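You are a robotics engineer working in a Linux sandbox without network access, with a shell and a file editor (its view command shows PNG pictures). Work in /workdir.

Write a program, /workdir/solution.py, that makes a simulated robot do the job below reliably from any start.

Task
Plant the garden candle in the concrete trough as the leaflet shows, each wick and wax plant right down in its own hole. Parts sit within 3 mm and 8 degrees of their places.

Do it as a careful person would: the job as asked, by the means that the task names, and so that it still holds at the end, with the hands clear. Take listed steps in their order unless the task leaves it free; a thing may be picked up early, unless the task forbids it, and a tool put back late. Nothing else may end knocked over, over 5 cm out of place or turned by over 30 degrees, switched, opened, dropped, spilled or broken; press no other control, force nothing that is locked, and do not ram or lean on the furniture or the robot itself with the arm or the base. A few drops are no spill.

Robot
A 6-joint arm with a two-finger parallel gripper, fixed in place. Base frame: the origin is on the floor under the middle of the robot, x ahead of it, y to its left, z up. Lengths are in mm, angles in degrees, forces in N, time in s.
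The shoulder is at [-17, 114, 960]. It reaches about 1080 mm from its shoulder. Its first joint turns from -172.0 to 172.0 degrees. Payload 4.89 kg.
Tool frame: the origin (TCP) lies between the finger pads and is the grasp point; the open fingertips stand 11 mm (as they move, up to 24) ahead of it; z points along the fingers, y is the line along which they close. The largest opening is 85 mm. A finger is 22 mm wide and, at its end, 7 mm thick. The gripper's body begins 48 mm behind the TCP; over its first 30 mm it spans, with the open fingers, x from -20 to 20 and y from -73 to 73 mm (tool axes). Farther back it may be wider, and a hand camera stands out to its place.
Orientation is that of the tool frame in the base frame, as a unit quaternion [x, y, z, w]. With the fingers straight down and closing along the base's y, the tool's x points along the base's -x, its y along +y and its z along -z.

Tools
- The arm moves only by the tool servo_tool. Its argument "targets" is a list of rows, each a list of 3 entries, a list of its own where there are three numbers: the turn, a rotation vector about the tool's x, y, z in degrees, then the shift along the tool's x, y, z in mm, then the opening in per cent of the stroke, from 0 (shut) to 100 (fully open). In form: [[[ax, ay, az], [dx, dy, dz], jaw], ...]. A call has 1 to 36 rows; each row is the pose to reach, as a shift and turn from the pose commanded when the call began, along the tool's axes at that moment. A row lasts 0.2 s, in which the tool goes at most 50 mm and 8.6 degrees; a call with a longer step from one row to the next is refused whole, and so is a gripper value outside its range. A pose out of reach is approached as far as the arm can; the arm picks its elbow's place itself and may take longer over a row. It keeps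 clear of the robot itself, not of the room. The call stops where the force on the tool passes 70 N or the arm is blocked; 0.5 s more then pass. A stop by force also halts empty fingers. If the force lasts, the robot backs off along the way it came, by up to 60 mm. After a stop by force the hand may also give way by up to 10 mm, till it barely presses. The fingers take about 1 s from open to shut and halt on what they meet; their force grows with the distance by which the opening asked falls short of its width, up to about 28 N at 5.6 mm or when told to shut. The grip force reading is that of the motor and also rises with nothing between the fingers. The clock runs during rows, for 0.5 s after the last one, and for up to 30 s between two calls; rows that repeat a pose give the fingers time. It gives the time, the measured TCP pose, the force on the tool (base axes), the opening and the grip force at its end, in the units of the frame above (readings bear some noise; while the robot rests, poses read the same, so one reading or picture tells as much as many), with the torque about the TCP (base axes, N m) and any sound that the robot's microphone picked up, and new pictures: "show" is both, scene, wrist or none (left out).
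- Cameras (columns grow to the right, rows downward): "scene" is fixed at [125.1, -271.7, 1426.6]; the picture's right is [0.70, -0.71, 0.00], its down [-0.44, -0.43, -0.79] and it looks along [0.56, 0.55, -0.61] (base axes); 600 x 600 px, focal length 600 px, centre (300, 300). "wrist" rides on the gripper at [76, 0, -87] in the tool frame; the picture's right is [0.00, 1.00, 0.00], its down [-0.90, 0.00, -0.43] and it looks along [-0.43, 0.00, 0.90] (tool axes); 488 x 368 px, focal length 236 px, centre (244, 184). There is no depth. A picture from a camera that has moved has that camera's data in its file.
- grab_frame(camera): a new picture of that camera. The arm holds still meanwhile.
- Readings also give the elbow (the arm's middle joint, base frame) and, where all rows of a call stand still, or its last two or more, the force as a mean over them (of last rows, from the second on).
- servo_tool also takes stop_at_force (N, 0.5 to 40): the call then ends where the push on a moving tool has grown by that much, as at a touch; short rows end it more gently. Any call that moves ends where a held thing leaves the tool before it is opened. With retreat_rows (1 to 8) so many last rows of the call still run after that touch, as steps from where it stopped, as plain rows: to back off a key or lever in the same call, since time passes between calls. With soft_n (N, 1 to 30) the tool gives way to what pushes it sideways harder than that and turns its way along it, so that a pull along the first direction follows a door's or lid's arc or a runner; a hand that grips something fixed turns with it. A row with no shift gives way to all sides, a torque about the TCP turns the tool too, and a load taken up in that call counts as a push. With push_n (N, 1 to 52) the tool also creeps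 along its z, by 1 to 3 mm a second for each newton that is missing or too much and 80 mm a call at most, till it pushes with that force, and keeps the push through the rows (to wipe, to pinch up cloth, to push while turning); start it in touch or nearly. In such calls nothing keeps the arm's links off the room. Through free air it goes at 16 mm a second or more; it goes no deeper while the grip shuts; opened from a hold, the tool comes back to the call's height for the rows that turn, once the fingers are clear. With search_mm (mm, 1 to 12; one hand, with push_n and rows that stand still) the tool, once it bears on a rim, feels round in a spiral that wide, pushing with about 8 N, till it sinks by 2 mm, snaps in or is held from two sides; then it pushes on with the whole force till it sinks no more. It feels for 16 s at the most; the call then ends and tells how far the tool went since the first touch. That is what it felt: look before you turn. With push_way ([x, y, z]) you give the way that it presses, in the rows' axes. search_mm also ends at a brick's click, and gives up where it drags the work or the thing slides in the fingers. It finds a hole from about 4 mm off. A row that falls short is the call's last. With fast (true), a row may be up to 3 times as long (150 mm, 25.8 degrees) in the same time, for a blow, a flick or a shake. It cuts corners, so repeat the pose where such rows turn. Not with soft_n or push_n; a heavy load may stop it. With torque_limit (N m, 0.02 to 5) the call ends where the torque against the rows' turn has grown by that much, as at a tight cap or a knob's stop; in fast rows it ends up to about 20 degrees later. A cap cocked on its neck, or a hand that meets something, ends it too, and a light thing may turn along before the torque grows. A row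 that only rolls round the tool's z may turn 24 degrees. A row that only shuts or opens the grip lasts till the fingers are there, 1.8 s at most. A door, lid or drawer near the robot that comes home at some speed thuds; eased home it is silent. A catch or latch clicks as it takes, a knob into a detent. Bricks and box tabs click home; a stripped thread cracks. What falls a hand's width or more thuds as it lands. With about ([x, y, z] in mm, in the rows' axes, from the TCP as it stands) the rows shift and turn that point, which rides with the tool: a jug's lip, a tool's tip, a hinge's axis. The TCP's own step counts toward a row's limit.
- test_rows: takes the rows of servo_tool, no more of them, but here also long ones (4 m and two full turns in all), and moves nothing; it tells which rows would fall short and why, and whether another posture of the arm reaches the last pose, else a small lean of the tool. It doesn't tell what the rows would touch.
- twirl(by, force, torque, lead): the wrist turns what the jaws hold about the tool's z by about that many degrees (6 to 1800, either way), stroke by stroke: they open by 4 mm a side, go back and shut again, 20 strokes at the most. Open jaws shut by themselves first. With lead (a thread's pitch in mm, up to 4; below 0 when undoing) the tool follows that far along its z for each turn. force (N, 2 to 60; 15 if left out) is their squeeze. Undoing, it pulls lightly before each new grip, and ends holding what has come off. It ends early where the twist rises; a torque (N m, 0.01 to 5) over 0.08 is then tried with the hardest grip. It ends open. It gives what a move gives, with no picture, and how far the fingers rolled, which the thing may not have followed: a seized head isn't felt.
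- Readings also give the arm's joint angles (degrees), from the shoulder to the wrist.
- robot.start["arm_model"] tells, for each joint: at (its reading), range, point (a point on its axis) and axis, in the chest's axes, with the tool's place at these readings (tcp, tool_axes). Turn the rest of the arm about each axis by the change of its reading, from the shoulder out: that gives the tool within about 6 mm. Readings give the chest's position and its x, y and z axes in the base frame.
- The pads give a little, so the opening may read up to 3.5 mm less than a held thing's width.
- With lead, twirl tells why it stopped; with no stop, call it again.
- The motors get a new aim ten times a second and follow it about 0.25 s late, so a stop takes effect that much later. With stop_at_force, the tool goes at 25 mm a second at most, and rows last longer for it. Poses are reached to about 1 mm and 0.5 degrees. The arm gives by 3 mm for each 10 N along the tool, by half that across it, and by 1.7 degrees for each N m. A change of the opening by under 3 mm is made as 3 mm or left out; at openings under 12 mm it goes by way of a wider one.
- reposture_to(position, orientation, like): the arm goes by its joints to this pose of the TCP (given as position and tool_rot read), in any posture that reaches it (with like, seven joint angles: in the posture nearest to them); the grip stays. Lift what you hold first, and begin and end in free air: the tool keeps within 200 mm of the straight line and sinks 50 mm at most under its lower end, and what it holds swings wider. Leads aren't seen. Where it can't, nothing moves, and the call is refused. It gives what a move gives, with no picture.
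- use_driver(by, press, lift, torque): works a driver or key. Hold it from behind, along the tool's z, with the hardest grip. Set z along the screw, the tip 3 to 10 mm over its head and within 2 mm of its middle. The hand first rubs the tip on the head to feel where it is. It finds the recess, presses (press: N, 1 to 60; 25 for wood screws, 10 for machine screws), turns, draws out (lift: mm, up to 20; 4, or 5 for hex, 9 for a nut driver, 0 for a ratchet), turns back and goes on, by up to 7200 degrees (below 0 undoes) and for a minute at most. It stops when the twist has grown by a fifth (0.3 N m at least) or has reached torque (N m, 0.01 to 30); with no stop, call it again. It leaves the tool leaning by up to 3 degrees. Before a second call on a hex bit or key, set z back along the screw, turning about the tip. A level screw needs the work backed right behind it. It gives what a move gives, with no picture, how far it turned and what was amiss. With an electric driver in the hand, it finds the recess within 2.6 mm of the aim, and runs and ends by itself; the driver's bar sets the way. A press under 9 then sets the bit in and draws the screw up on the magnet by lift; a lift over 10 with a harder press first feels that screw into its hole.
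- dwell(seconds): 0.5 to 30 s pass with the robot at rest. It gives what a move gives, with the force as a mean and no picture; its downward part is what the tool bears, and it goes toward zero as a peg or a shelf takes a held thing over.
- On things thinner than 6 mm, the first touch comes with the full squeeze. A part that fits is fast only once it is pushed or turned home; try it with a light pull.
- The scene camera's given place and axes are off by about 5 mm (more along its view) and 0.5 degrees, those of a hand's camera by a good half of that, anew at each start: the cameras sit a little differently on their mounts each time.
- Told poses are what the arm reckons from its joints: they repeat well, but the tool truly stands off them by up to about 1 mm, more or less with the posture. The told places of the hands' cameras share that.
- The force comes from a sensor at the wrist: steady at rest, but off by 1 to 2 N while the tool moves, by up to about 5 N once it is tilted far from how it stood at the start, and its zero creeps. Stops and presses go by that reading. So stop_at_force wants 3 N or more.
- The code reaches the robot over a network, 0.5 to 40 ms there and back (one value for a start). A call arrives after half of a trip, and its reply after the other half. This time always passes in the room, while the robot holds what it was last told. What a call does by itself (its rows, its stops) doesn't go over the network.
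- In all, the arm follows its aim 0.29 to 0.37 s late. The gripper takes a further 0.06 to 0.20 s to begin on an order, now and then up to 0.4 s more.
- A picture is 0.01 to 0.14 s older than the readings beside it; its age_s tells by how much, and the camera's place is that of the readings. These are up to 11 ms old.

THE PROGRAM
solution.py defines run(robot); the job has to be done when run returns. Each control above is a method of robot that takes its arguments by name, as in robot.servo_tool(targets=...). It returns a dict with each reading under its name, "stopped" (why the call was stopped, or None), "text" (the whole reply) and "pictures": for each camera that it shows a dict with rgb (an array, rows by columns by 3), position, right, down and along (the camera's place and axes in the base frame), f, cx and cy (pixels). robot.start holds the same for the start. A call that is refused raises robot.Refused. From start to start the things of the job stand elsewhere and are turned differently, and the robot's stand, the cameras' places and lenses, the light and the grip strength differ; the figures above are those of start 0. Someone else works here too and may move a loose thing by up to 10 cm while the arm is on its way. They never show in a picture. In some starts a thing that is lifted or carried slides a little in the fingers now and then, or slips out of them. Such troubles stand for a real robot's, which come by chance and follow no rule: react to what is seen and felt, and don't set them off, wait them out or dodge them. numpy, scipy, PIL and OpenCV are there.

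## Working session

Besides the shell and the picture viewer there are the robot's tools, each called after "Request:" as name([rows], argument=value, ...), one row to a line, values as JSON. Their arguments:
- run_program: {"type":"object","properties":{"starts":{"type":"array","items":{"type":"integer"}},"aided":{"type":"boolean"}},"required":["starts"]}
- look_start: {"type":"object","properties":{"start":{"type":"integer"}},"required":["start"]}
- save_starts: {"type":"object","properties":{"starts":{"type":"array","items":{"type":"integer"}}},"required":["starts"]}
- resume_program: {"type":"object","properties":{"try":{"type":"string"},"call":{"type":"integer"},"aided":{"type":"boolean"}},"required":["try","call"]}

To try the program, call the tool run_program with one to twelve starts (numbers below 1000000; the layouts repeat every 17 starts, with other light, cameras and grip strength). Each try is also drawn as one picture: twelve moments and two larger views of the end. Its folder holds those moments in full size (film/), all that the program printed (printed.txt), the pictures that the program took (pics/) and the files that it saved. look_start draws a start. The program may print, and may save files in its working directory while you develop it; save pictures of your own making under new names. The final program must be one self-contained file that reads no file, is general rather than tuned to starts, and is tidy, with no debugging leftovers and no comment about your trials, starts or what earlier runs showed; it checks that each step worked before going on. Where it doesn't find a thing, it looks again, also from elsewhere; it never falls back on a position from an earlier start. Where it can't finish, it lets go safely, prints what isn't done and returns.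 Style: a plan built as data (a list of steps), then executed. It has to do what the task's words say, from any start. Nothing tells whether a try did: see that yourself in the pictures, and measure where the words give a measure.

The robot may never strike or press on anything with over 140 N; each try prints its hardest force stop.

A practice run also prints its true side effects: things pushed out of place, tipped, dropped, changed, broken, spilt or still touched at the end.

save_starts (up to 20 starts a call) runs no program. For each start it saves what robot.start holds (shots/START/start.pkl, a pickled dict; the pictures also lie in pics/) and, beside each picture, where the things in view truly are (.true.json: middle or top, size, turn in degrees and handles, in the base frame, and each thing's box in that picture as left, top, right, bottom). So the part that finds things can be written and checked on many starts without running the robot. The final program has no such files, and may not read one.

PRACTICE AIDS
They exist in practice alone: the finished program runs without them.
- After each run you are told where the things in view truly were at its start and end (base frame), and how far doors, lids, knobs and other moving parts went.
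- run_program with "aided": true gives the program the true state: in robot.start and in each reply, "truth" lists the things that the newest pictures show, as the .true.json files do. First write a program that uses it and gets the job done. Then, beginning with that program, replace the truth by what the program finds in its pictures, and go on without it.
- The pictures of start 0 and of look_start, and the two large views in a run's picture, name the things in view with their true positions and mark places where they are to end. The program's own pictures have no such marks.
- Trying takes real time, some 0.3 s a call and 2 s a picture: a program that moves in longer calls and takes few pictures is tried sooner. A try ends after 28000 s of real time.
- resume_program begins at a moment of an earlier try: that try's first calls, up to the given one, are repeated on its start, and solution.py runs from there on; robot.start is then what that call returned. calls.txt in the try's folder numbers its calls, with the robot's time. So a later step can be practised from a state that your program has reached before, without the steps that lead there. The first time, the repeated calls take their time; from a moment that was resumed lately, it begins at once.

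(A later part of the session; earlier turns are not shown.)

```bash
cd /workdir && sed -n 930,1380p solution.py
```

```text
    ENOUGH = 30.0

    def __init__(self, parts):
        self.parts = parts
        self.trough = Trough([part.spot for part in parts])
        self.sought = [
            self.trough, Leaflet("leaflet"), Leaflet("leaflet"),
            Fixture("board", "wood", (112, 176), TABLE + 20), Fixture("board", "wood", (112, 176), TABLE + 20),
            Fixture("blue box", "blue", (165, 48), TABLE + 26), Fixture("pink box", "rose", (105, 52), TABLE + 34),
            Fixture("white box", "paper", (125, 44), TABLE + 40)]
        self.front = self.left = None

    @property
    def fixtures(self):
        return [fixture for fixture in self.sought if fixture.pose is not None]

    @property
    def boards(self):
        return [fixture for fixture in self.fixtures if fixture.name == "board"]

    @property
    def region(self):
        return np.array([[self.front, self.left - self.LONG], [self.front + self.DEEP, self.left]])

    def solids(self, without=()):
        return [solid for fixture in self.fixtures if fixture not in without for solid in fixture.solids()]

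    def placed(self, without=()):
        return [part for part in self.parts if part.foot is not None and part not in without]

    def distance(self, points, without=()):
        """From each point to the nearest thing on the table."""
        return np.min([thing.distance(points) for thing in self.solids(without) + self.placed(without)], 0)

    def twins(self, part):
        return [other for other in self.placed([part]) if other.colour == part.colour]

    def decoys(self, part):
        """Other things that show the part's colour."""
        printed = [solid for fixture in self.fixtures for solid in fixture.solids()
                   if fixture.name == "leaflet" or (fixture.colour, part.colour) == ("rose", "pink")]
        twins = [Box(twin.centre, frame_about(twin.axis), [7, 7, twin.middle + 3]) for twin in self.twins(part)]
        return printed + twins

    def map_fixtures(self, views):
        self.front, self.left = table_edges(views)
        for fixture in self.sought:
            if fixture.pose is None:
                fixture.locate(views, *self.region, self.fixtures)

    def seat(self, part):
        """Where the part's foot belongs."""
        return self.trough.hole(part.spot) - part.kind.depth * UP

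    def carry_along(self):
        for part in self.parts:
            if part.planted:
                part.put(self.seat(part), UP)

    def moved(self, views):
        """Fixtures whose edges aren't where they were. Those that are well seen are corrected."""
        doubtful = []
        for fixture in self.fixtures:
            pose, count, looked = fixture.refine(views, fixture.pose, self.fixtures)
            if looked > 25 and count < 0.25 * looked:
                doubtful.append(fixture)
            elif count > 40 and fixture is not self.trough:
                fixture.pose = pose
        return doubtful

    def sighting(self, part, views, centre, axis):
        return Sighting(part, part.keeping_pace(views), centre, axis, self.solids(), self.decoys(part))

    def agreement(self, part, views):
        """How well each view agrees with the part's pose, leaving out those in which it would be hidden."""
        overlap, seen = self.sighting(part, views, part.centre, part.axis).overlaps(part.centre, part.axis)
        return overlap[seen > 0.3]

    def refit(self, part, views, centre, axis):
        """A pose near the given one, and how well each view that sees it agrees."""
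        sighting = self.sighting(part, views, centre, axis)
        if axis[2] < 1:
            centre, axis, _ = sighting.fit(centre, axis)
        if angle_between(axis, UP) < (27 if part.has_stem or sighting.floor > TABLE else 6):
            centre, axis = sighting.fit_upright(centre)[0], UP
        overlap, seen = sighting.overlaps(centre, axis)
        foot = centre - part.middle * axis
        gap = foot[2] - part.lowest(axis) - TABLE
        return foot - (gap if gap < 3 else 0) * UP, axis, overlap[seen > 0.3]

    def unrest(self, part, foot, axis):
        """By how many millimetres a pose floats, overhangs its support or cuts into something."""
        points = foot + part.points @ frame_about(axis).T
        gaps = np.minimum(self.distance(points, [part]), points[:, 2] - TABLE)
        support = cv2.convexHull(points[gaps < max(gaps.min(), 0) + 4, :2].astype("f4"))
        overhang = -cv2.pointPolygonTest(support, (foot + part.middle * axis)[:2].tolist(), True)
        holes = self.trough.place(self.trough.holes)
        in_hole = axis[2] > 0.94 and (np.linalg.norm(holes[:, :2] - foot[:2], axis=1).min() < 4
                                      or any(board.solids()[0].distance(foot) < 0 for board in self.boards))
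        return np.maximum(np.array([gaps.min(), overhang, 0 if in_hole else -gaps.min()]) - 3, 0).sum()

    def likelier(self, part, upright, leaning):
        """Of two fits, the one that suits both the pictures and the way things come to rest."""
        costs = [cost * (1 + 0.08 * min(self.unrest(part, centre - part.middle * axis, axis), 6))
                 for centre, axis, cost in (upright, leaning)]
        on_its_head = angle_between(leaning[1], UP) > 160
        return upright if costs[0] < (1.4 if on_its_head else 1.1) * costs[1] else leaning

    def find(self, part, views, agreeing=np.min):
        """Sets the part's pose from these views; false if they don't show it."""
        around = self.trough.pose if part.last_seen is None else part.last_seen
        guesses = part.guesses(part.keeping_pace(views), self.solids(), self.decoys(part), self.region, around[:2])
        found = []
        before = [] if part.foot is None else [(part.centre, part.axis)]
        for guess, known in itertools.chain(before, zip(guesses, [None] * 10)):
            seeing = [view for view in views if view.sample(view.free, guess[None, None])[1].item() > 0.5]
            seeing = sorted(seeing, key=lambda view: np.linalg.norm(view.at - guess))[:4]
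            if not seeing:
                continue
            centre, axis, _ = self.likelier(part, *self.sighting(part, seeing, guess, None).search(guess, known))
            foot, axis, overlaps = self.refit(part, seeing, centre, axis if part.has_stem or axis[2] > 0 else -axis)
            if len(overlaps) and all(twin.distance(foot + part.middle * axis) > 3 for twin in self.twins(part)):
                doubt = min(0.015 * self.unrest(part, foot, axis), 0.3 if len(overlaps) > 1 else 0.1)
                found.append((agreeing(overlaps) - 0.1 / len(overlaps) - doubt, foot, axis))
                if found[-1][0] > 0.62:
                    break
        quality, foot, axis = max(found, key=lambda item: item[0], default=(0, None, None))
        if quality > (0.5 if agreeing is np.min else 0.4):
            part.foot, part.axis = foot, axis
            return True
        return False

    def gaps(self, centres, radii, without=()):
        """The free room round each set of balls. Fingers may come closer to flat tops than to the rest."""
        x, y, z = np.moveaxis(centres, -1, 0)
        room = np.minimum(np.minimum(z - TABLE + 2, self.left - 4 - y), self.front + self.DEEP - x)
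        room = np.minimum(room - radii, self.ENOUGH).ravel()
        points, radii = centres.reshape(-1, 3), np.broadcast_to(radii, x.shape).ravel()
        reach = radii + self.ENOUGH
        for k, thing in enumerate(self.solids(without) + self.placed(without)):
            low, high = thing.bounds
            near = np.flatnonzero(points[:, 2] - reach < high[2])
            for i in (0, 1):
                near = near[np.abs(points[near, i] - (low[i] + high[i]) / 2) < reach[near] + (high[i] - low[i]) / 2]
            wax = 2 * (k == 0) * (points[near, 2] > high[2])
            room[near] = np.minimum(room[near], thing.distance(points[near]) - radii[near] + wax)
        return room.reshape(x.shape).min(-1)


# ---------------------------------------------------------------- planning

DOWN = np.diag([-1.0, 1.0, -1.0])
LEANS = np.r_[np.arange(-112.5, 113, 7.5), -150, -135, -120, 120, 135, 150]
SPINS = np.arange(0, 360, 15.0)

# Where on the pad a part is gripped (behind the fingertip, off its middle) and how much that is disliked.
PAD_SPOTS = [(11, 0, 0), (7.5, 0, 3), (5.5, 0, 6), (5.5, 4, 9), (5.5, -4, 9)]
CORNER_SPOTS = [(2.6, 0, 15), (2.2, 8.5, 25), (2.2, -8.5, 25)]


class Holds:
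    """Ways to hold a part: across its axis, where lean 0 holds it from above, or by its two ends."""

    def __init__(self, part, endways=False):
        self.endways = endways
        self.width = part.hull.top if endways else part.kind.width
        if endways:
            ways = [(-90, twist, part.hull.top / 2, 40) for twist in (-90, 90)]
        else:
            ways = [(lean, 0, height, 3 * k) for lean in LEANS for k, height in enumerate(part.kind.grips)]
        spots = PAD_SPOTS + (CORNER_SPOTS if part.kind is WICK else [])
        lean, twist, self.height, extra, depth, side, cost = np.array([a + b for a in ways for b in spots]).T
        self.cost = cost + extra
        self.R = DOWN @ turn([0, 1.0, 0], lean) @ turn(UP, twist)
        self.point = np.stack([side, 0 * side, fingertip(self.width) - depth], 1)

    def tool(self, k, spin, foot, frame):
        """The tool's pose for hold k, turned by spin about the part's axis, which is the frame's z."""
        R = frame @ turn(UP, spin) @ self.R[k]
        return foot + self.height[k][..., None] * frame[:, 2] - (R @ self.point[k][..., None])[..., 0], R


class Move:
    """One way to take a part and put it somewhere: into its hole, or down on the table at rest."""

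    def __init__(self, part, holds, k, opening, pick_spin, put_spin, rest):
        self.part, self.frame = part, frame_about(part.axis)
        self.holds, self.k, self.opening = holds, k, opening
        self.pick_spin, self.put_spin, self.rest = pick_spin, put_spin, rest

    def pick(self):
        frame = swing(self.frame[:, 2], self.part.axis) @ self.frame
        return self.holds.tool(self.k, self.pick_spin, self.part.foot, frame)

    def put(self, foot, axis):
        return self.holds.tool(self.k, self.put_spin, foot, frame_about(axis))


class Planner:
    BACK, LIFT, LET_GO = 45.0, 35.0, 8.0
    PACE = np.array([1, 1, 1, 0.45, 0.45, 0.2])
    # How much wider than the part the fingers open, the least room round them, and the dislike of that.
    MARGINS = [(14, 2.0, 0), (8, 1.5, 20), (6, -1.0, 80)]

    def __init__(self, arm, scene):
        self.arm, self.kin, self.scene = arm, arm.kin, scene
        self.load = np.zeros((0, 3))
        self.shunned = []

    def room(self, q, opening, without=(), loaded=True):
        """The free room round hand, wrist and load in each posture."""
        load = self.load if loaded else self.load[:0]
        hand = hand_balls(round(min(opening, STROKE)))
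        p, R = self.kin.forward(q)
        local = np.concatenate([hand[:, :3], load])
        links, link_radii = self.kin.balls(q)
        centres = np.concatenate([p[:, None] + local @ R.transpose(0, 2, 1), links], 1)
        radii = np.r_[hand[:, 3] + 2 * (hand[:, 2] < -40), np.zeros(len(load)), link_radii + 7]
        return self.scene.gaps(centres.astype("f4"), radii.astype("f4"), without)

    def effort(self, q):
        """Dislike of postures that are far away, near a limit or have given trouble."""
        cost = 0.03 * np.abs((q - self.arm.q) * self.PACE).sum(1)
        cost += 0.6 * np.maximum(15 - np.minimum(q - self.kin.LOW, self.kin.HIGH - q), 0).sum(1)
        for bad in self.shunned:
            cost += 60 * np.exp(-np.abs(q - bad).max(1) / 25)
        return cost

    def rate(self, p, R, stages, without, least):
        """The cost of each pose. Stages are (way back along the tool, shift, opening) from it."""
        tilt = angle_between(R[:, :, 2], -UP)
        live = np.flatnonzero(tilt < 85)
        room = np.full(len(p), np.inf)
        for back, shift, opening in stages:
            q = self.kin.inverse(p[live] - back * R[live, :, 2] + shift, R[live])
            reached = self.kin.allowed(q)
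            live, q = live[reached], q[reached]
            room[live] = np.minimum(room[live], self.room(q, opening, without, loaded=False))
            live = live[room[live] > least]
        cost = np.full(len(p), np.inf)
        cost[live] = (self.effort(self.kin.inverse(p[live], R[live])) + (tilt[live] / 10) ** 2
                      + 1.2 * np.maximum(7 - room[live], 0) ** 2)
        return cost

    def best_spins(self, part, holds, wanted, spins, foot, axis, opening, least):
        """For each hold, the lowest cost of using it on a part in this pose, and the spin for that."""
        stages = [(back, 0, opening) for back in (0, 15, 30, self.BACK)]
        stages += [(0, up * UP, holds.width) for up in (0, 15, self.LIFT)]
        k = np.repeat(np.flatnonzero(wanted), len(spins))
        p, R = holds.tool(k, np.resize(spins, len(k)), foot, frame_about(axis))
        cost = np.full((len(wanted), len(spins)), np.inf)
        cost[wanted] = self.rate(p, R, stages, [part], least).reshape(-1, len(spins))
        return cost.min(1), spins[cost.argmin(1)]

    def free_places(self, count):
        """Bare places on the table, well within reach."""
        scene = self.scene
        x, y = np.meshgrid(np.arange(scene.front + 70, 850, 15), scene.trough.pose[1] + np.arange(-360, 361, 15))
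        points = np.stack([x.ravel(), y.ravel(), np.full(x.size, TABLE + 15)], 1)
        room = np.minimum(scene.distance(points), scene.left - 100 - points[:, 1])
        out = np.linalg.norm(points[:, :2] - self.kin.base[:2], axis=1)
        scores = np.minimum(room, 110) - 0.15 * np.abs(out - 560) - 0.03 * np.linalg.norm(points - self.arm.p, axis=1)
        scores[room < 45] = -np.inf
        for _ in range(count):
            if np.isfinite(scores.max()):
                best = points[scores.argmax()]
                yield np.r_[best[:2], TABLE]
                scores[np.linalg.norm(points - best, axis=1) < 90] = -np.inf

    def rests(self, part):
        """Poses in which the part could be laid down, and how much each is disliked."""
        tilt = angle_between(part.axis, UP)
        for place, lying, way in itertools.product(self.free_places(3), part.kind.rests, (60, 90, 120, -60, -90, -120)):
            axis = heading(np.degrees(np.arctan2(place[1], place[0])) + way, lying)
            foot = place - part.middle * axis * [1, 1, 0] + part.lowest(axis) * UP
            yield (foot, axis), 50 + 0.6 * lying + 80 * (lying > tilt - 15)

    def moves(self, part, holds, into_hole, spare, least):
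        """Each goal's best move with these holds, and its cost."""
        opening, loose = min(holds.width + spare, STROKE), holds.width + self.LET_GO
        everything = np.ones(len(holds.cost), bool)
        picks, spins = self.best_spins(part, holds, everything, SPINS, part.foot, part.axis, opening, least)
        picks = picks + holds.cost
        wanted = np.isfinite(picks)

        def best(rest, detour, *goal):
            puts, put_spins = self.best_spins(part, holds, wanted, *goal)
            k = np.argmin(picks + puts)
            return picks[k] + puts[k] + detour, Move(part, holds, k, opening, spins[k], put_spins[k], rest)

        found = []
        if wanted.any() and into_hole and not holds.endways:
            found.append(best(None, 0, SPINS, self.scene.seat(part), UP, loose, 1.0))
        if wanted.any() and not (found and found[0][0] < 70):
            level = np.array([0.0, 180.0])
            found += [best(rest, detour, level, *rest, loose, 2.0) for rest, detour in self.rests(part)]
        return found

    def move(self, part, into_hole):
        """The best way to bring the part into its hole, or else into a better pose; None if it is hemmed in."""
        cost, move = np.inf, None
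        for spare, least, worry in self.MARGINS[:2 if self.shunned else 3]:
            for holds in (Holds(part), Holds(part, endways=True)):
                for new, other in self.moves(part, holds, into_hole, spare, least):
                    if new + worry < cost:
                        cost, move = new + worry, other
                if cost < worry + 130:
                    return move
        return move

    def aim(self, move):
        """The tool's pose that seats the held part in its hole, with the trough as it stands now."""
        part, holds, seat = move.part, move.holds, self.scene.seat(move.part)
        only = np.arange(len(holds.cost)) == move.k
        costs, spins = self.best_spins(part, holds, only, SPINS, seat, UP, holds.width + self.LET_GO, 0.0)
        if not np.isfinite(costs[move.k]):
            raise Trouble("there is no room for the hand at its hole")
        move.put_spin = spins[move.k]
        return move.put(seat, UP)

    @staticmethod
    def stroked(p, R, shift, share=1.0):
        """The pose after this share of a stroke, in which the fingertips go by shift and a leaning hand rises."""
        z = R[..., 2]
        rising = unit(np.cross(z, -UP)) * (0.2 * share * angle_between(z, -UP))[..., None]
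        R = Rotation.from_rotvec(rising, degrees=True).as_matrix() @ R
        return p + share * shift + fingertip(0) * (z - R[..., 2]), R

    def touch(self, spot, without, stroke=None):
        """The best pose for the shut fingertips to rest on a spot and make a stroke from there, or None."""
        for choices in ((SPINS[::3], [0, 15, 30], SPINS), (range(0, 360, 5), range(34, 71, 2), SPINS[::3])):
            azimuth, lean, spin = (a.ravel() for a in np.meshgrid(*choices))
            R = Rotation.from_rotvec(heading(azimuth) * lean[:, None], degrees=True).as_matrix() @ turn(UP, spin) @ DOWN
            lowest_edge = np.clip(-3 * R[:, 2], -1, 1) * [11, 7, 0] + fingertip(0) * UP
            p = spot - (R @ lowest_edge[..., None])[..., 0]
            costs = self.rate(p, R, [(0, up * UP, 0) for up in (0, 20, 55)], without, 1.5)
            for share in () if stroke is None else (0.3, 0.6, 1):
                live = np.isfinite(costs)
                if live.any():
                    later = self.rate(*self.stroked(p[live], R[live], stroke, share), [(0, 0, 0)], without, 1.5)
                    costs[live] = np.maximum(costs[live], later)
            if np.isfinite(costs.min()):
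                return p[costs.argmin()], R[costs.argmin()]
        return None

    def ways_out(self, points, without):
        """Level directions in which a body can slide, those toward free room within easy reach first."""
        scene, ways = self.scene, heading(SPINS)
        moved = points + np.arange(0, 41, 10)[:, None, None, None] * ways[:, None]
        edges = np.minimum(moved[..., 0] - scene.front - 10, scene.left - moved[..., 1])
        room = np.minimum(scene.distance(moved, without), edges).min(-1)
        out = np.linalg.norm((moved[-1].mean(1) - self.kin.base)[:, :2], axis=1)
        merit = np.minimum(room[-1], 80) - np.maximum(out - 900, 0)
        return [ways[k] for k in np.argsort(-merit) if room[:, k].min() > min(room[0, k] - 2, 35)]

    def viewpoint(self, marks, earlier, distance, slants, beside=None, without=()):
        """A posture from which the camera sees the marks from a new side.

        With a part in hand, beside is the posture that it is bound for; it is then kept low and off the table's edge.
        """
        point = marks.mean(0)
        azimuth, slant, roll, way = (a.ravel() for a in np.meshgrid(
            np.arange(0, 360, 30), slants, np.arange(0, 360, 30), distance * np.array([1, 1.25, 1.6])))
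        out = heading(azimuth, slant)
        side = heading(azimuth + 90)
        frames = np.stack([np.cross(side, -out), side, -out], -1)
        R = frames @ turn(UP, roll) @ turn([0, 1.0, 0], CAMERA_SLANT - 9)
        eyes = point + way[:, None] * out
        q = self.kin.inverse(eyes - R @ CAMERA_AT, R)
        good = self.kin.allowed(q)
        q, out, way = q[good], out[good], way[good]
        cost = self.effort(q) + 25 * (way / distance - 1) + 0.1 * angle_between(R[good, :, 2], -UP)
        if beside is not None:
            x, _, z = self.kin.forward(q)[0].T
            cost += 0.15 * np.abs((q - beside) * self.PACE).sum(1)
            cost += 0.3 * (z - TABLE) + 0.2 * np.maximum(self.scene.front + 150 - x, 0)
        for view in earlier:
            cost += 0.8 * np.maximum(65 - angle_between(out, view.at - point), 0)
        lines = marks[:, None, None] + np.linspace(8, 0.9 * distance, 20)[:, None, None] * out
        cost += 90 * (self.scene.distance(lines, without) < 2).any(1).mean(0)
        cost[self.room(q, self.arm.opening) < 18] = np.inf
        if not np.isfinite(cost).any():
            raise Trouble("there is no place from which to look")
        return q[cost.argmin()]

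    def raised(self, q, height):
        """The posture with the shoulder raised till the tool is at this height, its direction kept."""
        options = q - np.outer(np.arange(0, 50), [0, 1, 0, 1, 0, 0])
        options = options[self.kin.allowed(options) | (np.arange(50) == 0)]
        return options[np.abs(self.kin.forward(options)[0][:, 2] - height).argmin()]

    def route(self, goal):
        """Corners of a free way in joint space."""
        if not np.isfinite(goal).all():
            raise Trouble("it is out of reach")
        start, routes = self.arm.q, []
        for height in (None, 830, 850, 870, 890, 920, 960, 1020, 1100, 1200):
            corners = [start] + ([self.raised(q, height) for q in (start, goal)] if height else []) + [goal]
            corners = [start] + [b for a, b in zip(corners, corners[1:]) if np.abs(a - b).max() > 0.01]
            q = np.concatenate([start[None]] + [np.linspace(a, b, int(np.abs((b - a) * self.PACE).max() * 1.5) + 2)
                                                for a, b in zip(corners, corners[1:])])
            room = self.room(q, self.arm.opening)
            run = np.cumsum(np.r_[0, np.abs(np.diff(q, axis=0) * self.PACE).max(1)])
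            needed = np.minimum(np.minimum(room[0] - 1 + 1.5 * run, room[-1] - 1 + 1.5 * (run[-1] - run)), 20)
            routes.append(((room - needed).min(), corners))
            if routes[-1][0] >= 0:
                break
        shortfall, corners = max(routes, key=lambda item: item[0])
        if shortfall < -12:
            self.shunned.append(goal)
            raise Trouble("the way is blocked")
        return corners


# ---------------------------------------------------------------- the job

class Job:
    # Tool positions and outward leans from which the camera sees the whole table.
    SURVEY = [(430, 540, 1040, 0), (430, 220, 1040, 0), (430, -100, 1040, 0), (570, 40, 1040, 0),
              (570, 400, 1040, 0), (720, 520, 1060, 12), (720, 200, 1060, 12), (720, -160, 1060, 12)]
    ATTEMPTS = 20

    def __init__(self, robot, parts):
        self.robot, self.parts = robot, parts
        self.arm, self.camera, self.scene = Arm(robot), Camera(), Scene(parts)
        self.planner = Planner(self.arm, self.scene)
        self.overview, self.drawn_aside = [], []
        self.held = self.held_width = self.askew = None
        self.doubted = np.zeros(3)

    # Moving and looking.

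    def view(self):
        reply = self.arm.reply
        if "wrist" not in reply["pictures"]:
            reply = dict(reply, pictures=self.robot.grab_frame(camera="wrist")["pictures"])
        return View(reply, self.camera)

    def run_through(self, poses, show=False):
        done = self.arm.follow(poses, show)
        self.check_hold()
        if not done:
            raise Trouble(f"the arm was {self.arm.reply['stopped']}")

    def check_hold(self):
        if self.held and abs(self.arm.width - self.held_width) > 4:
            self.held.last_seen, self.held_width = self.arm.p, self.arm.width
            if self.arm.width > 3:
                raise Trouble("it has shifted in the fingers")
            self.forget_load()
            raise Trouble("it slipped from the fingers")
```

```bash
cd /workdir && sed -n 1380,1817p solution.py
```

```text
            raise Trouble("it slipped from the fingers")

    def go(self, q, show=False):
        corners = self.planner.route(q)
        try:
            self.run_through(self.arm.sweep(corners) or self.arm.still(1), show)
        except Trouble:
            self.planner.shunned.append(q)
            raise

    def look_at(self, marks, earlier, distance, slants, **wishes):
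        self.go(self.planner.viewpoint(np.atleast_2d(marks), earlier, distance, slants, **wishes), show=True)
        return self.view()

    def look_over(self, place):
        """Two views of the table round a place."""
        views = []
        for _ in range(2):
            views.append(self.look_at(np.r_[place[:2], TABLE + 20], views, 330, (8, 22, 34)))
        return views

    def sweep_table(self):
        poses = self.SURVEY if self.arm.p[1] > 220 else self.SURVEY[2::-1] + self.SURVEY[4:2:-1] + self.SURVEY[:4:-1]
        views = []
        for *position, lean in poses:
            q = self.arm.kin.inverse(np.array(position, float), turn([0, 1.0, 0], -lean) @ DOWN)
            corners = [self.arm.q, q] if self.scene.front is None else self.planner.route(q)
            self.run_through(self.arm.sweep(corners) or self.arm.still(1), show=True)
            views.append(self.view())
        return views

    def recheck(self, views):
        """Looks afresh for those fixtures that the views don't show where they were."""
        scene = self.scene
        doubtful = scene.moved(views)
        for fixture in doubtful:
            place = fixture.pose[:2]
            fresh = self.look_over(place)
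            others = [other for other in scene.fixtures if other not in doubtful]
            if fixture.locate(fresh, place - 260, place + 260, others) and fixture is scene.trough:
                scene.trough.settle(fresh)
                scene.carry_along()
        return doubtful

    def leads(self, part):
        """Yields whenever the part seems to be found: where it was, round there, or anywhere on the table."""
        scene = self.scene
        if part.foot is not None:
            yield
        likely = [] if part.last_seen is None else [part.last_seen]
        likely += [board.pose for board in scene.boards[::-1]] * (part.kind is WICK)
        nooks = [scene.trough.pose] + [(scene.front + x, scene.left - y)
                                       for x, y in ((550, 800), (550, 150), (150, 1200), (450, 1200))]
        for place in likely + [None] + nooks:
            part.put(None, None)
            views = self.sweep_table() if place is None else self.look_over(place)
            self.recheck(views)
            if any(scene.find(part, some, agreeing=np.median) for some in [views] + [[view] for view in views]):
                yield
        part.put(None, None)

    def close_views(self, part, count):
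        """Views from several sides that agree on how the part lies; None if it isn't there."""
        scene, arm, views, pair = self.scene, self.arm, [], None
        for _ in range(count + 4):
            part.advance(arm.clock + 4)
            marks = part.centre + np.outer([-0.3, 0, 0.3], part.hull.top * part.axis)
            views.append(self.look_at(marks, views, 170, (20, 38, 54), without=[part]))
            part.advance(views[-1].time)
            if not scene.find(part, views):
                views, pair = views[-1:], None
                if self.recheck(views):
                    views = []
                    continue
                if not scene.find(part, views):
                    return None
            if pair is None:
                self.run_through(arm.still(8), show=True)
                pair = views[-1], self.view()
            part.measure_drift(*pair)
            agreement = scene.agreement(part, views)
            if len(agreement) >= count and agreement.min() > 0.5:
                return views
        return None

    def examine(self, part, count=3):
        """Finds out how a part lies, and its loose neighbours too."""
        scene = self.scene
        for _ in self.leads(part):
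            views = self.close_views(part, count)
            if views:
                break
        else:
            raise DeadEnd("it is nowhere to be seen")
        part.last_seen = part.centre
        if len(views) > 1:
            if self.recheck(views):
                scene.find(part, views)
            for other in self.parts:
                if other is not part and not other.planted:
                    if other.foot is None or np.linalg.norm(other.centre - part.centre) < 110:
                        scene.find(other, views)
        return views

    def find_hole(self, part, beside):
        """Looks at the trough and measures its holes."""
        trough, views = self.scene.trough, []
        for _ in range(5):
            marks = trough.hole(part.spot) + 6 * AROUND[::4]
            views.append(self.look_at(marks, views, 170, (8, 20, 32), beside=beside))
            if self.recheck(views[-1:]):
                views = []
                continue
            trough.settle(views[-1:])
            self.scene.carry_along()
            if trough.dark_disc(views[-1], trough.hole(part.spot)) is not None:
                return
        raise Trouble("its hole isn't to be seen")

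    # Handling.

    def forget_load(self):
        self.held, self.planner.load = None, np.zeros((0, 3))

    def last_look(self, part, views):
        """Sharpens the pose by the picture taken just before the grip. If that picture disagrees, the part
        is examined again, and a pose that has stood up to this is trusted."""
        view = self.view()
        part.advance(view.time)
        examined = part.foot, part.axis
        part.foot, part.axis, _ = self.scene.refit(part, views + [view, view], part.centre, part.axis)
        if np.any(self.scene.agreement(part, [view]) < 0.55):
            part.foot, part.axis = examined
            if np.linalg.norm(part.centre - self.doubted) > 4:
                self.doubted = part.centre
                raise Trouble("it seems to have been moved")

    def pick(self, part, move, views):
        arm = self.arm
        arm.opening = min(move.holds.width + 14, STROKE)
        p, R = move.pick()
        self.go(arm.kin.inverse(p - Planner.BACK * R[:, 2], R), show=True)
        self.last_look(part, views)
        part.advance(arm.clock + 4)
        p, R = move.pick()
        arm.opening = move.opening
        self.run_through(arm.line(p - 30 * R[:, 2], R))
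        part.advance(arm.clock + 2.6)
        p, R = move.pick()
        arm.follow(arm.line(p, R, 5), stop_at_force=6)
        if np.linalg.norm(arm.p - p) > 3.5:
            self.planner.shunned.append(arm.q)
            raise Trouble("the fingers met something on the way to it")
        if np.linalg.norm(arm.p - p) > 0.8 and not arm.reply["stopped"]:
            arm.follow([(p, R)], stop_at_force=6)
        arm.grip(0)
        if abs(arm.width - move.holds.width) > 3:
            self.planner.shunned.append(arm.q)
            raise Trouble(f"the fingers shut to {arm.width} mm")
        self.held, self.held_width, self.askew = part, arm.width, None
        self.planner.load = (part.foot + part.points @ frame_about(part.axis).T - arm.p) @ arm.R
        part.put(None, None)
        self.run_through(arm.line(arm.p + Planner.LIFT * UP, step=10))

    def let_go(self):
        arm = self.arm
        arm.grip(min(arm.width + Planner.LET_GO, STROKE))
        self.held.last_seen = arm.p
        self.forget_load()
        self.run_through(arm.line(arm.p - Planner.BACK * arm.R[:, 2], step=9))

    def lay_down(self, part, move):
        arm = self.arm
        p, R = move.put(*move.rest)
        self.go(arm.kin.inverse(p + Planner.LIFT * UP, R))
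        self.run_through(arm.line(p + 13 * UP, R))
        arm.follow(arm.line(p - 1.5 * UP, R, 1.5), stop_at_force=3)
        self.check_hold()
        self.let_go()
        part.put(*move.rest)

    def insert(self, part, move):
        arm, scene = self.arm, self.scene
        depth = part.kind.depth
        for reach in (5, 9, 12):
            p, R = self.planner.aim(move)
            self.find_hole(part, arm.kin.inverse(p + Planner.LIFT * UP, R))
            p, R = self.planner.aim(move)
            self.go(arm.kin.inverse(p + Planner.LIFT * UP, R))
            self.run_through(arm.line(p + (depth + 12) * UP, R))
            arm.follow(arm.line(p, R, 2), stop_at_force=4)
            self.check_hold()
            entered = max(p[2] + depth - 4.5, arm.p[2] - 6)
            for rows, options in ((6, {}), (3, {"search_mm": reach})):
                if arm.p[2] > entered:
                    arm.push(7, arm.still(rows), **options)
                    self.check_hold()
            if arm.p[2] <= entered:
                arm.push(15, arm.still(8))
                self.let_go()
                part.put(scene.seat(part), UP)
                return
            self.run_through(arm.line(arm.p + 25 * UP, step=8))
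        raise Trouble("it doesn't go into its hole")

    def reach_over(self, p, R, show=False):
        self.arm.opening = 0
        self.go(self.arm.kin.inverse(p + 55 * UP, R), show)

    def feel_down(self, p, R, beyond):
        """Lowers the shut fingertips to a pose and a little beyond; tells whether they touched something."""
        self.run_through(self.arm.line(p + 14 * UP, R))
        return not self.arm.follow(self.arm.line(p - beyond * UP, R, 2), stop_at_force=4)

    def press_home(self, part, seen_there):
        """Presses on top of a part that stands in its hole, and feels whether it is right down."""
        arm, scene = self.arm, self.scene
        part.put(scene.seat(part), UP)
        pose = self.planner.touch(part.foot + part.hull.top * UP, [part])
        if pose is None:
            raise Trouble("its top can't be reached")
        p, R = pose
        self.reach_over(p, R, show=True)
        if not seen_there and np.any(scene.agreement(part, [self.view()]) < 0.45):
            raise Trouble("it doesn't stand in its hole")
        touched = self.feel_down(p, R, 5)
        if touched:
            arm.push(15, arm.still(8))
        height = arm.p[2] - p[2]
        self.run_through(arm.line(p + 45 * UP, R, 12))
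        if not (touched and -4 < height < 2.5):
            self.askew = part
            raise Trouble(f"its top is felt {height:.1f} mm from where it belongs" if touched else "it isn't felt")
        part.planted = True

    def draw(self, spots, body, without, length, newtons, sinking):
        """Slides a thing toward free room with the fingertips pressed on its top; gives the way, or None."""
        arm = self.arm
        for way, spot in itertools.product(self.planner.ways_out(body, without)[:8], spots):
            pose = self.planner.touch(spot, without, length * way - sinking * UP)
            if pose is not None:
                self.reach_over(*pose)
                if self.feel_down(*pose, 3 + sinking):
                    arm.push(newtons, arm.line(*Planner.stroked(arm.p, arm.R, length * way), step=3))
                self.run_through(arm.line(arm.p + 50 * UP, step=10))
                return length * way
        return None

    def make_room(self, part):
        """Draws a board a little away from a wick that lies beside it, or else the part itself into the open."""
        scene = self.scene
        for board in scene.boards * (part.kind is WICK):
            if board not in self.drawn_aside and 0 < board.solids()[0].distance(part.centre) < 22:
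                self.drawn_aside.append(board)
                riders = [other for other in scene.placed([part]) if board.solids()[0].distance(other.foot) < 1]
                spots = board.place([(0, y, board.top) for y in (0, -30, 30, -55, 55)])
                spots = spots[scene.distance(spots, [board]) > 20]
                way = self.draw(spots, board.place(board.outline(UP)[0] - 10 * UP), [board, *riders], 30, 10, 0)
                if way is not None:
                    board.pose = board.pose + way
                    for rider in riders:
                        rider.foot = rider.foot + way
                    return
        top = part.centre.copy()
        top[2] = part.foot[2] + part.lowest(-part.axis)
        body = part.centre + np.outer([-0.2, 0, 0.2], part.hull.top * part.axis)
        spots = top + np.outer([0, 0.25, 0.5], part.hull.radius * unit((self.arm.kin.base - top) * [1, 1, 0]))
        way = self.draw(spots, body, [part], 45, 4, 10 * part.has_stem)
        if way is None:
            self.planner.shunned.clear()
            raise DeadEnd("the fingers can't get at it")
        part.foot = part.foot + way / 2

    def recover(self):
        """Gets the hand empty and clear after a trouble."""
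        arm, planner = self.arm, self.planner
        if self.held:
            lowest = (planner.load @ arm.R.T)[:, 2].min()
            for place in planner.free_places(3):
                q = arm.kin.inverse(place + (Planner.LIFT - lowest) * UP, arm.R)
                if arm.kin.allowed(q) and planner.room(q[None], arm.width)[0] > 15:
                    self.go(q)
                    break
            arm.follow(arm.line(arm.p - 70 * UP, step=3), stop_at_force=4)
            self.let_go()
        elif planner.room(arm.q[None], arm.width)[0] < 15:
            arm.grip(min(max(arm.width + 6, arm.opening), STROKE))
            arm.follow(arm.line(arm.p - 30 * arm.R[:, 2] + 10 * UP, step=8), stop_at_force=15)

    def shift(self, part, views, into_hole):
        """Takes a part into its hole, or to where it lies better; true if it went into the hole."""
        part.advance(self.arm.clock + 10)
        move = self.planner.move(part, into_hole)
        if move is None:
            self.make_room(part)
            return False
        self.pick(part, move, views)
        if move.rest:
            self.lay_down(part, move)
        else:
            self.insert(part, move)
        return not move.rest

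    def calm(self, part):
        """One go at a part that may be creeping over the table; true once it lies still."""
        self.examine(part, count=1)
        if not part.drift.any():
            return True
        self.shift(part, self.examine(part), into_hole=False)
        return False

    def bring(self, part):
        """One go at planting a part; true once it is right down in its hole."""
        views = self.examine(part)
        in_hole = (part is not self.askew and part.axis[2] > 0.97
                   and np.linalg.norm(part.foot[:2] - self.scene.seat(part)[:2]) < 4)
        if in_hole or self.shift(part, views, into_hole=True):
            self.press_home(part, seen_there=in_hole)
        return part.planted

    def persist(self, action, part):
        """Repeats an action till it is done, or till it has come to a dead end three times."""
        self.planner.shunned, dead_ends = [], 0
        for _ in range(self.ATTEMPTS):
            try:
                self.recover()
                if action(part):
                    return
            except (Trouble, self.robot.Refused) as trouble:
                print(f"{part.name}: {trouble}")
                dead_ends += isinstance(trouble, DeadEnd)
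                if dead_ends == 3:
                    return

    # The steps of the plan.

    def survey(self):
        for _ in range(3):
            self.overview = self.sweep_table()
            self.camera.balance(self.overview)
            self.scene.map_fixtures(self.overview)
            if self.scene.trough.pose is not None:
                return
        raise Trouble("the trough is nowhere to be seen")

    def calibrate(self):
        """Learns from the trough's holes how the camera sits on its mount."""
        trough, views = self.scene.trough, []
        for _ in range(12):
            self.planner.shunned = [view.posture for view in views]
            views.append(self.look_at(trough.hole((0, 0)), views, 215, (15, 28, 38)))
            if self.recheck(views[-1:]):
                views = []
            elif len(views) >= 4 and trough.calibrate(views, self.camera) < 0.9:
                return
        raise Trouble("the trough's holes can't be measured")

    def take_stock(self):
        """Goes through the first pictures again with the camera's true seat, and finds the parts in them."""
        scene = self.scene
        for view in self.overview:
            view.seat(self.camera.mount)
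        scene.map_fixtures(self.overview)
        for fixture in scene.fixtures[1:]:
            fixture.pose = fixture.refine(self.overview, fixture.pose, scene.fixtures)[0]
        for part in self.parts:
            scene.find(part, self.overview, agreeing=np.median)

    def steady(self):
        """A plant that has tipped over may creep away; such a one is laid down afresh before anything else."""
        def worry(part):
            if part.foot is None or self.scene.agreement(part, self.overview).min(initial=1) < 0.45:
                return 180
            return angle_between(part.axis, UP)

        worries = {part: worry(part) for part in self.parts if part.has_stem}
        for part in sorted(worries, key=worries.get, reverse=True):
            if worries[part] > 5:
                self.persist(self.calm, part)

    def plant(self, *names):
        """Plants the parts of one step of the leaflet; those that lie or stand far off go in first."""
        parts = [part for part in self.parts if part.name in names and not part.planted]
        for part in sorted(parts, key=lambda p: 0 if p.foot is None else 500 * p.axis[2] - np.hypot(*p.foot[:2])):
            self.persist(self.bring, part)

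    def inspect(self):
        """Looks at the planted parts once more, and plants again what isn't in its hole."""
        scene, views = self.scene, []
        self.recover()
        for slants in ((8, 20), (20, 32)):
            views.append(self.look_at(scene.trough.hole((0, 0)) + 15 * UP, views, 250, slants))
        self.recheck(views)
        for part in self.parts:
            part.planted = part.planted and scene.agreement(part, views).max(initial=0) > 0.5
        self.plant(*(part.name for part in self.parts))

    def stand_clear(self):
        self.recover()
        if self.scene.front is not None:
            self.go(self.arm.kin.inverse(np.array([430.0, 220.0, 1040.0]), DOWN))


# The leaflet's garden: each part's colour, kind and hole in the trough's own frame.
GARDEN = [
    ("left wick", "brown", WICK, (-47, -14.5)),
    ("right wick", "brown", WICK, (47, -14.5)),
    ("tall cactus", "dark green", TALL, (-80, 26.5)),
    ("purple rosette", "purple", rosette(19), (-27, 26.5)),
    ("round cactus", "light green", ROUND, (27, 26.5)),
    ("orange rosette", "orange", rosette(19), (80, 26.5)),
    ("pink bloom", "pink", BLOOM, (-93, -26.5)),
    ("teal rosette", "teal", rosette(20), (0, -26.5)),
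    ("yellow bloom", "yellow", BLOOM, (93, -26.5)),
]

PLAN = [
    (Job.survey,),
    (Job.calibrate,),
    (Job.take_stock,),
    (Job.steady,),
    (Job.plant, "left wick", "right wick"),
    (Job.plant, "tall cactus", "purple rosette", "round cactus", "orange rosette"),
    (Job.plant, "pink bloom", "teal rosette", "yellow bloom"),
    (Job.inspect,),
]


def run(robot):
    job = Job(robot, [Part(*row) for row in GARDEN])
    for steps in (PLAN, [(Job.stand_clear,)]):
        try:
            for step, *arguments in steps:
                step(job, *arguments)
        except (Trouble, robot.Refused) as trouble:
            print(f"Stopped in {step.__name__}: {trouble}")
    missing = [part.name for part in job.parts if not part.planted]
    print("Not done: " + ", ".join(missing) if missing else "All wicks and plants are in their holes.")
```

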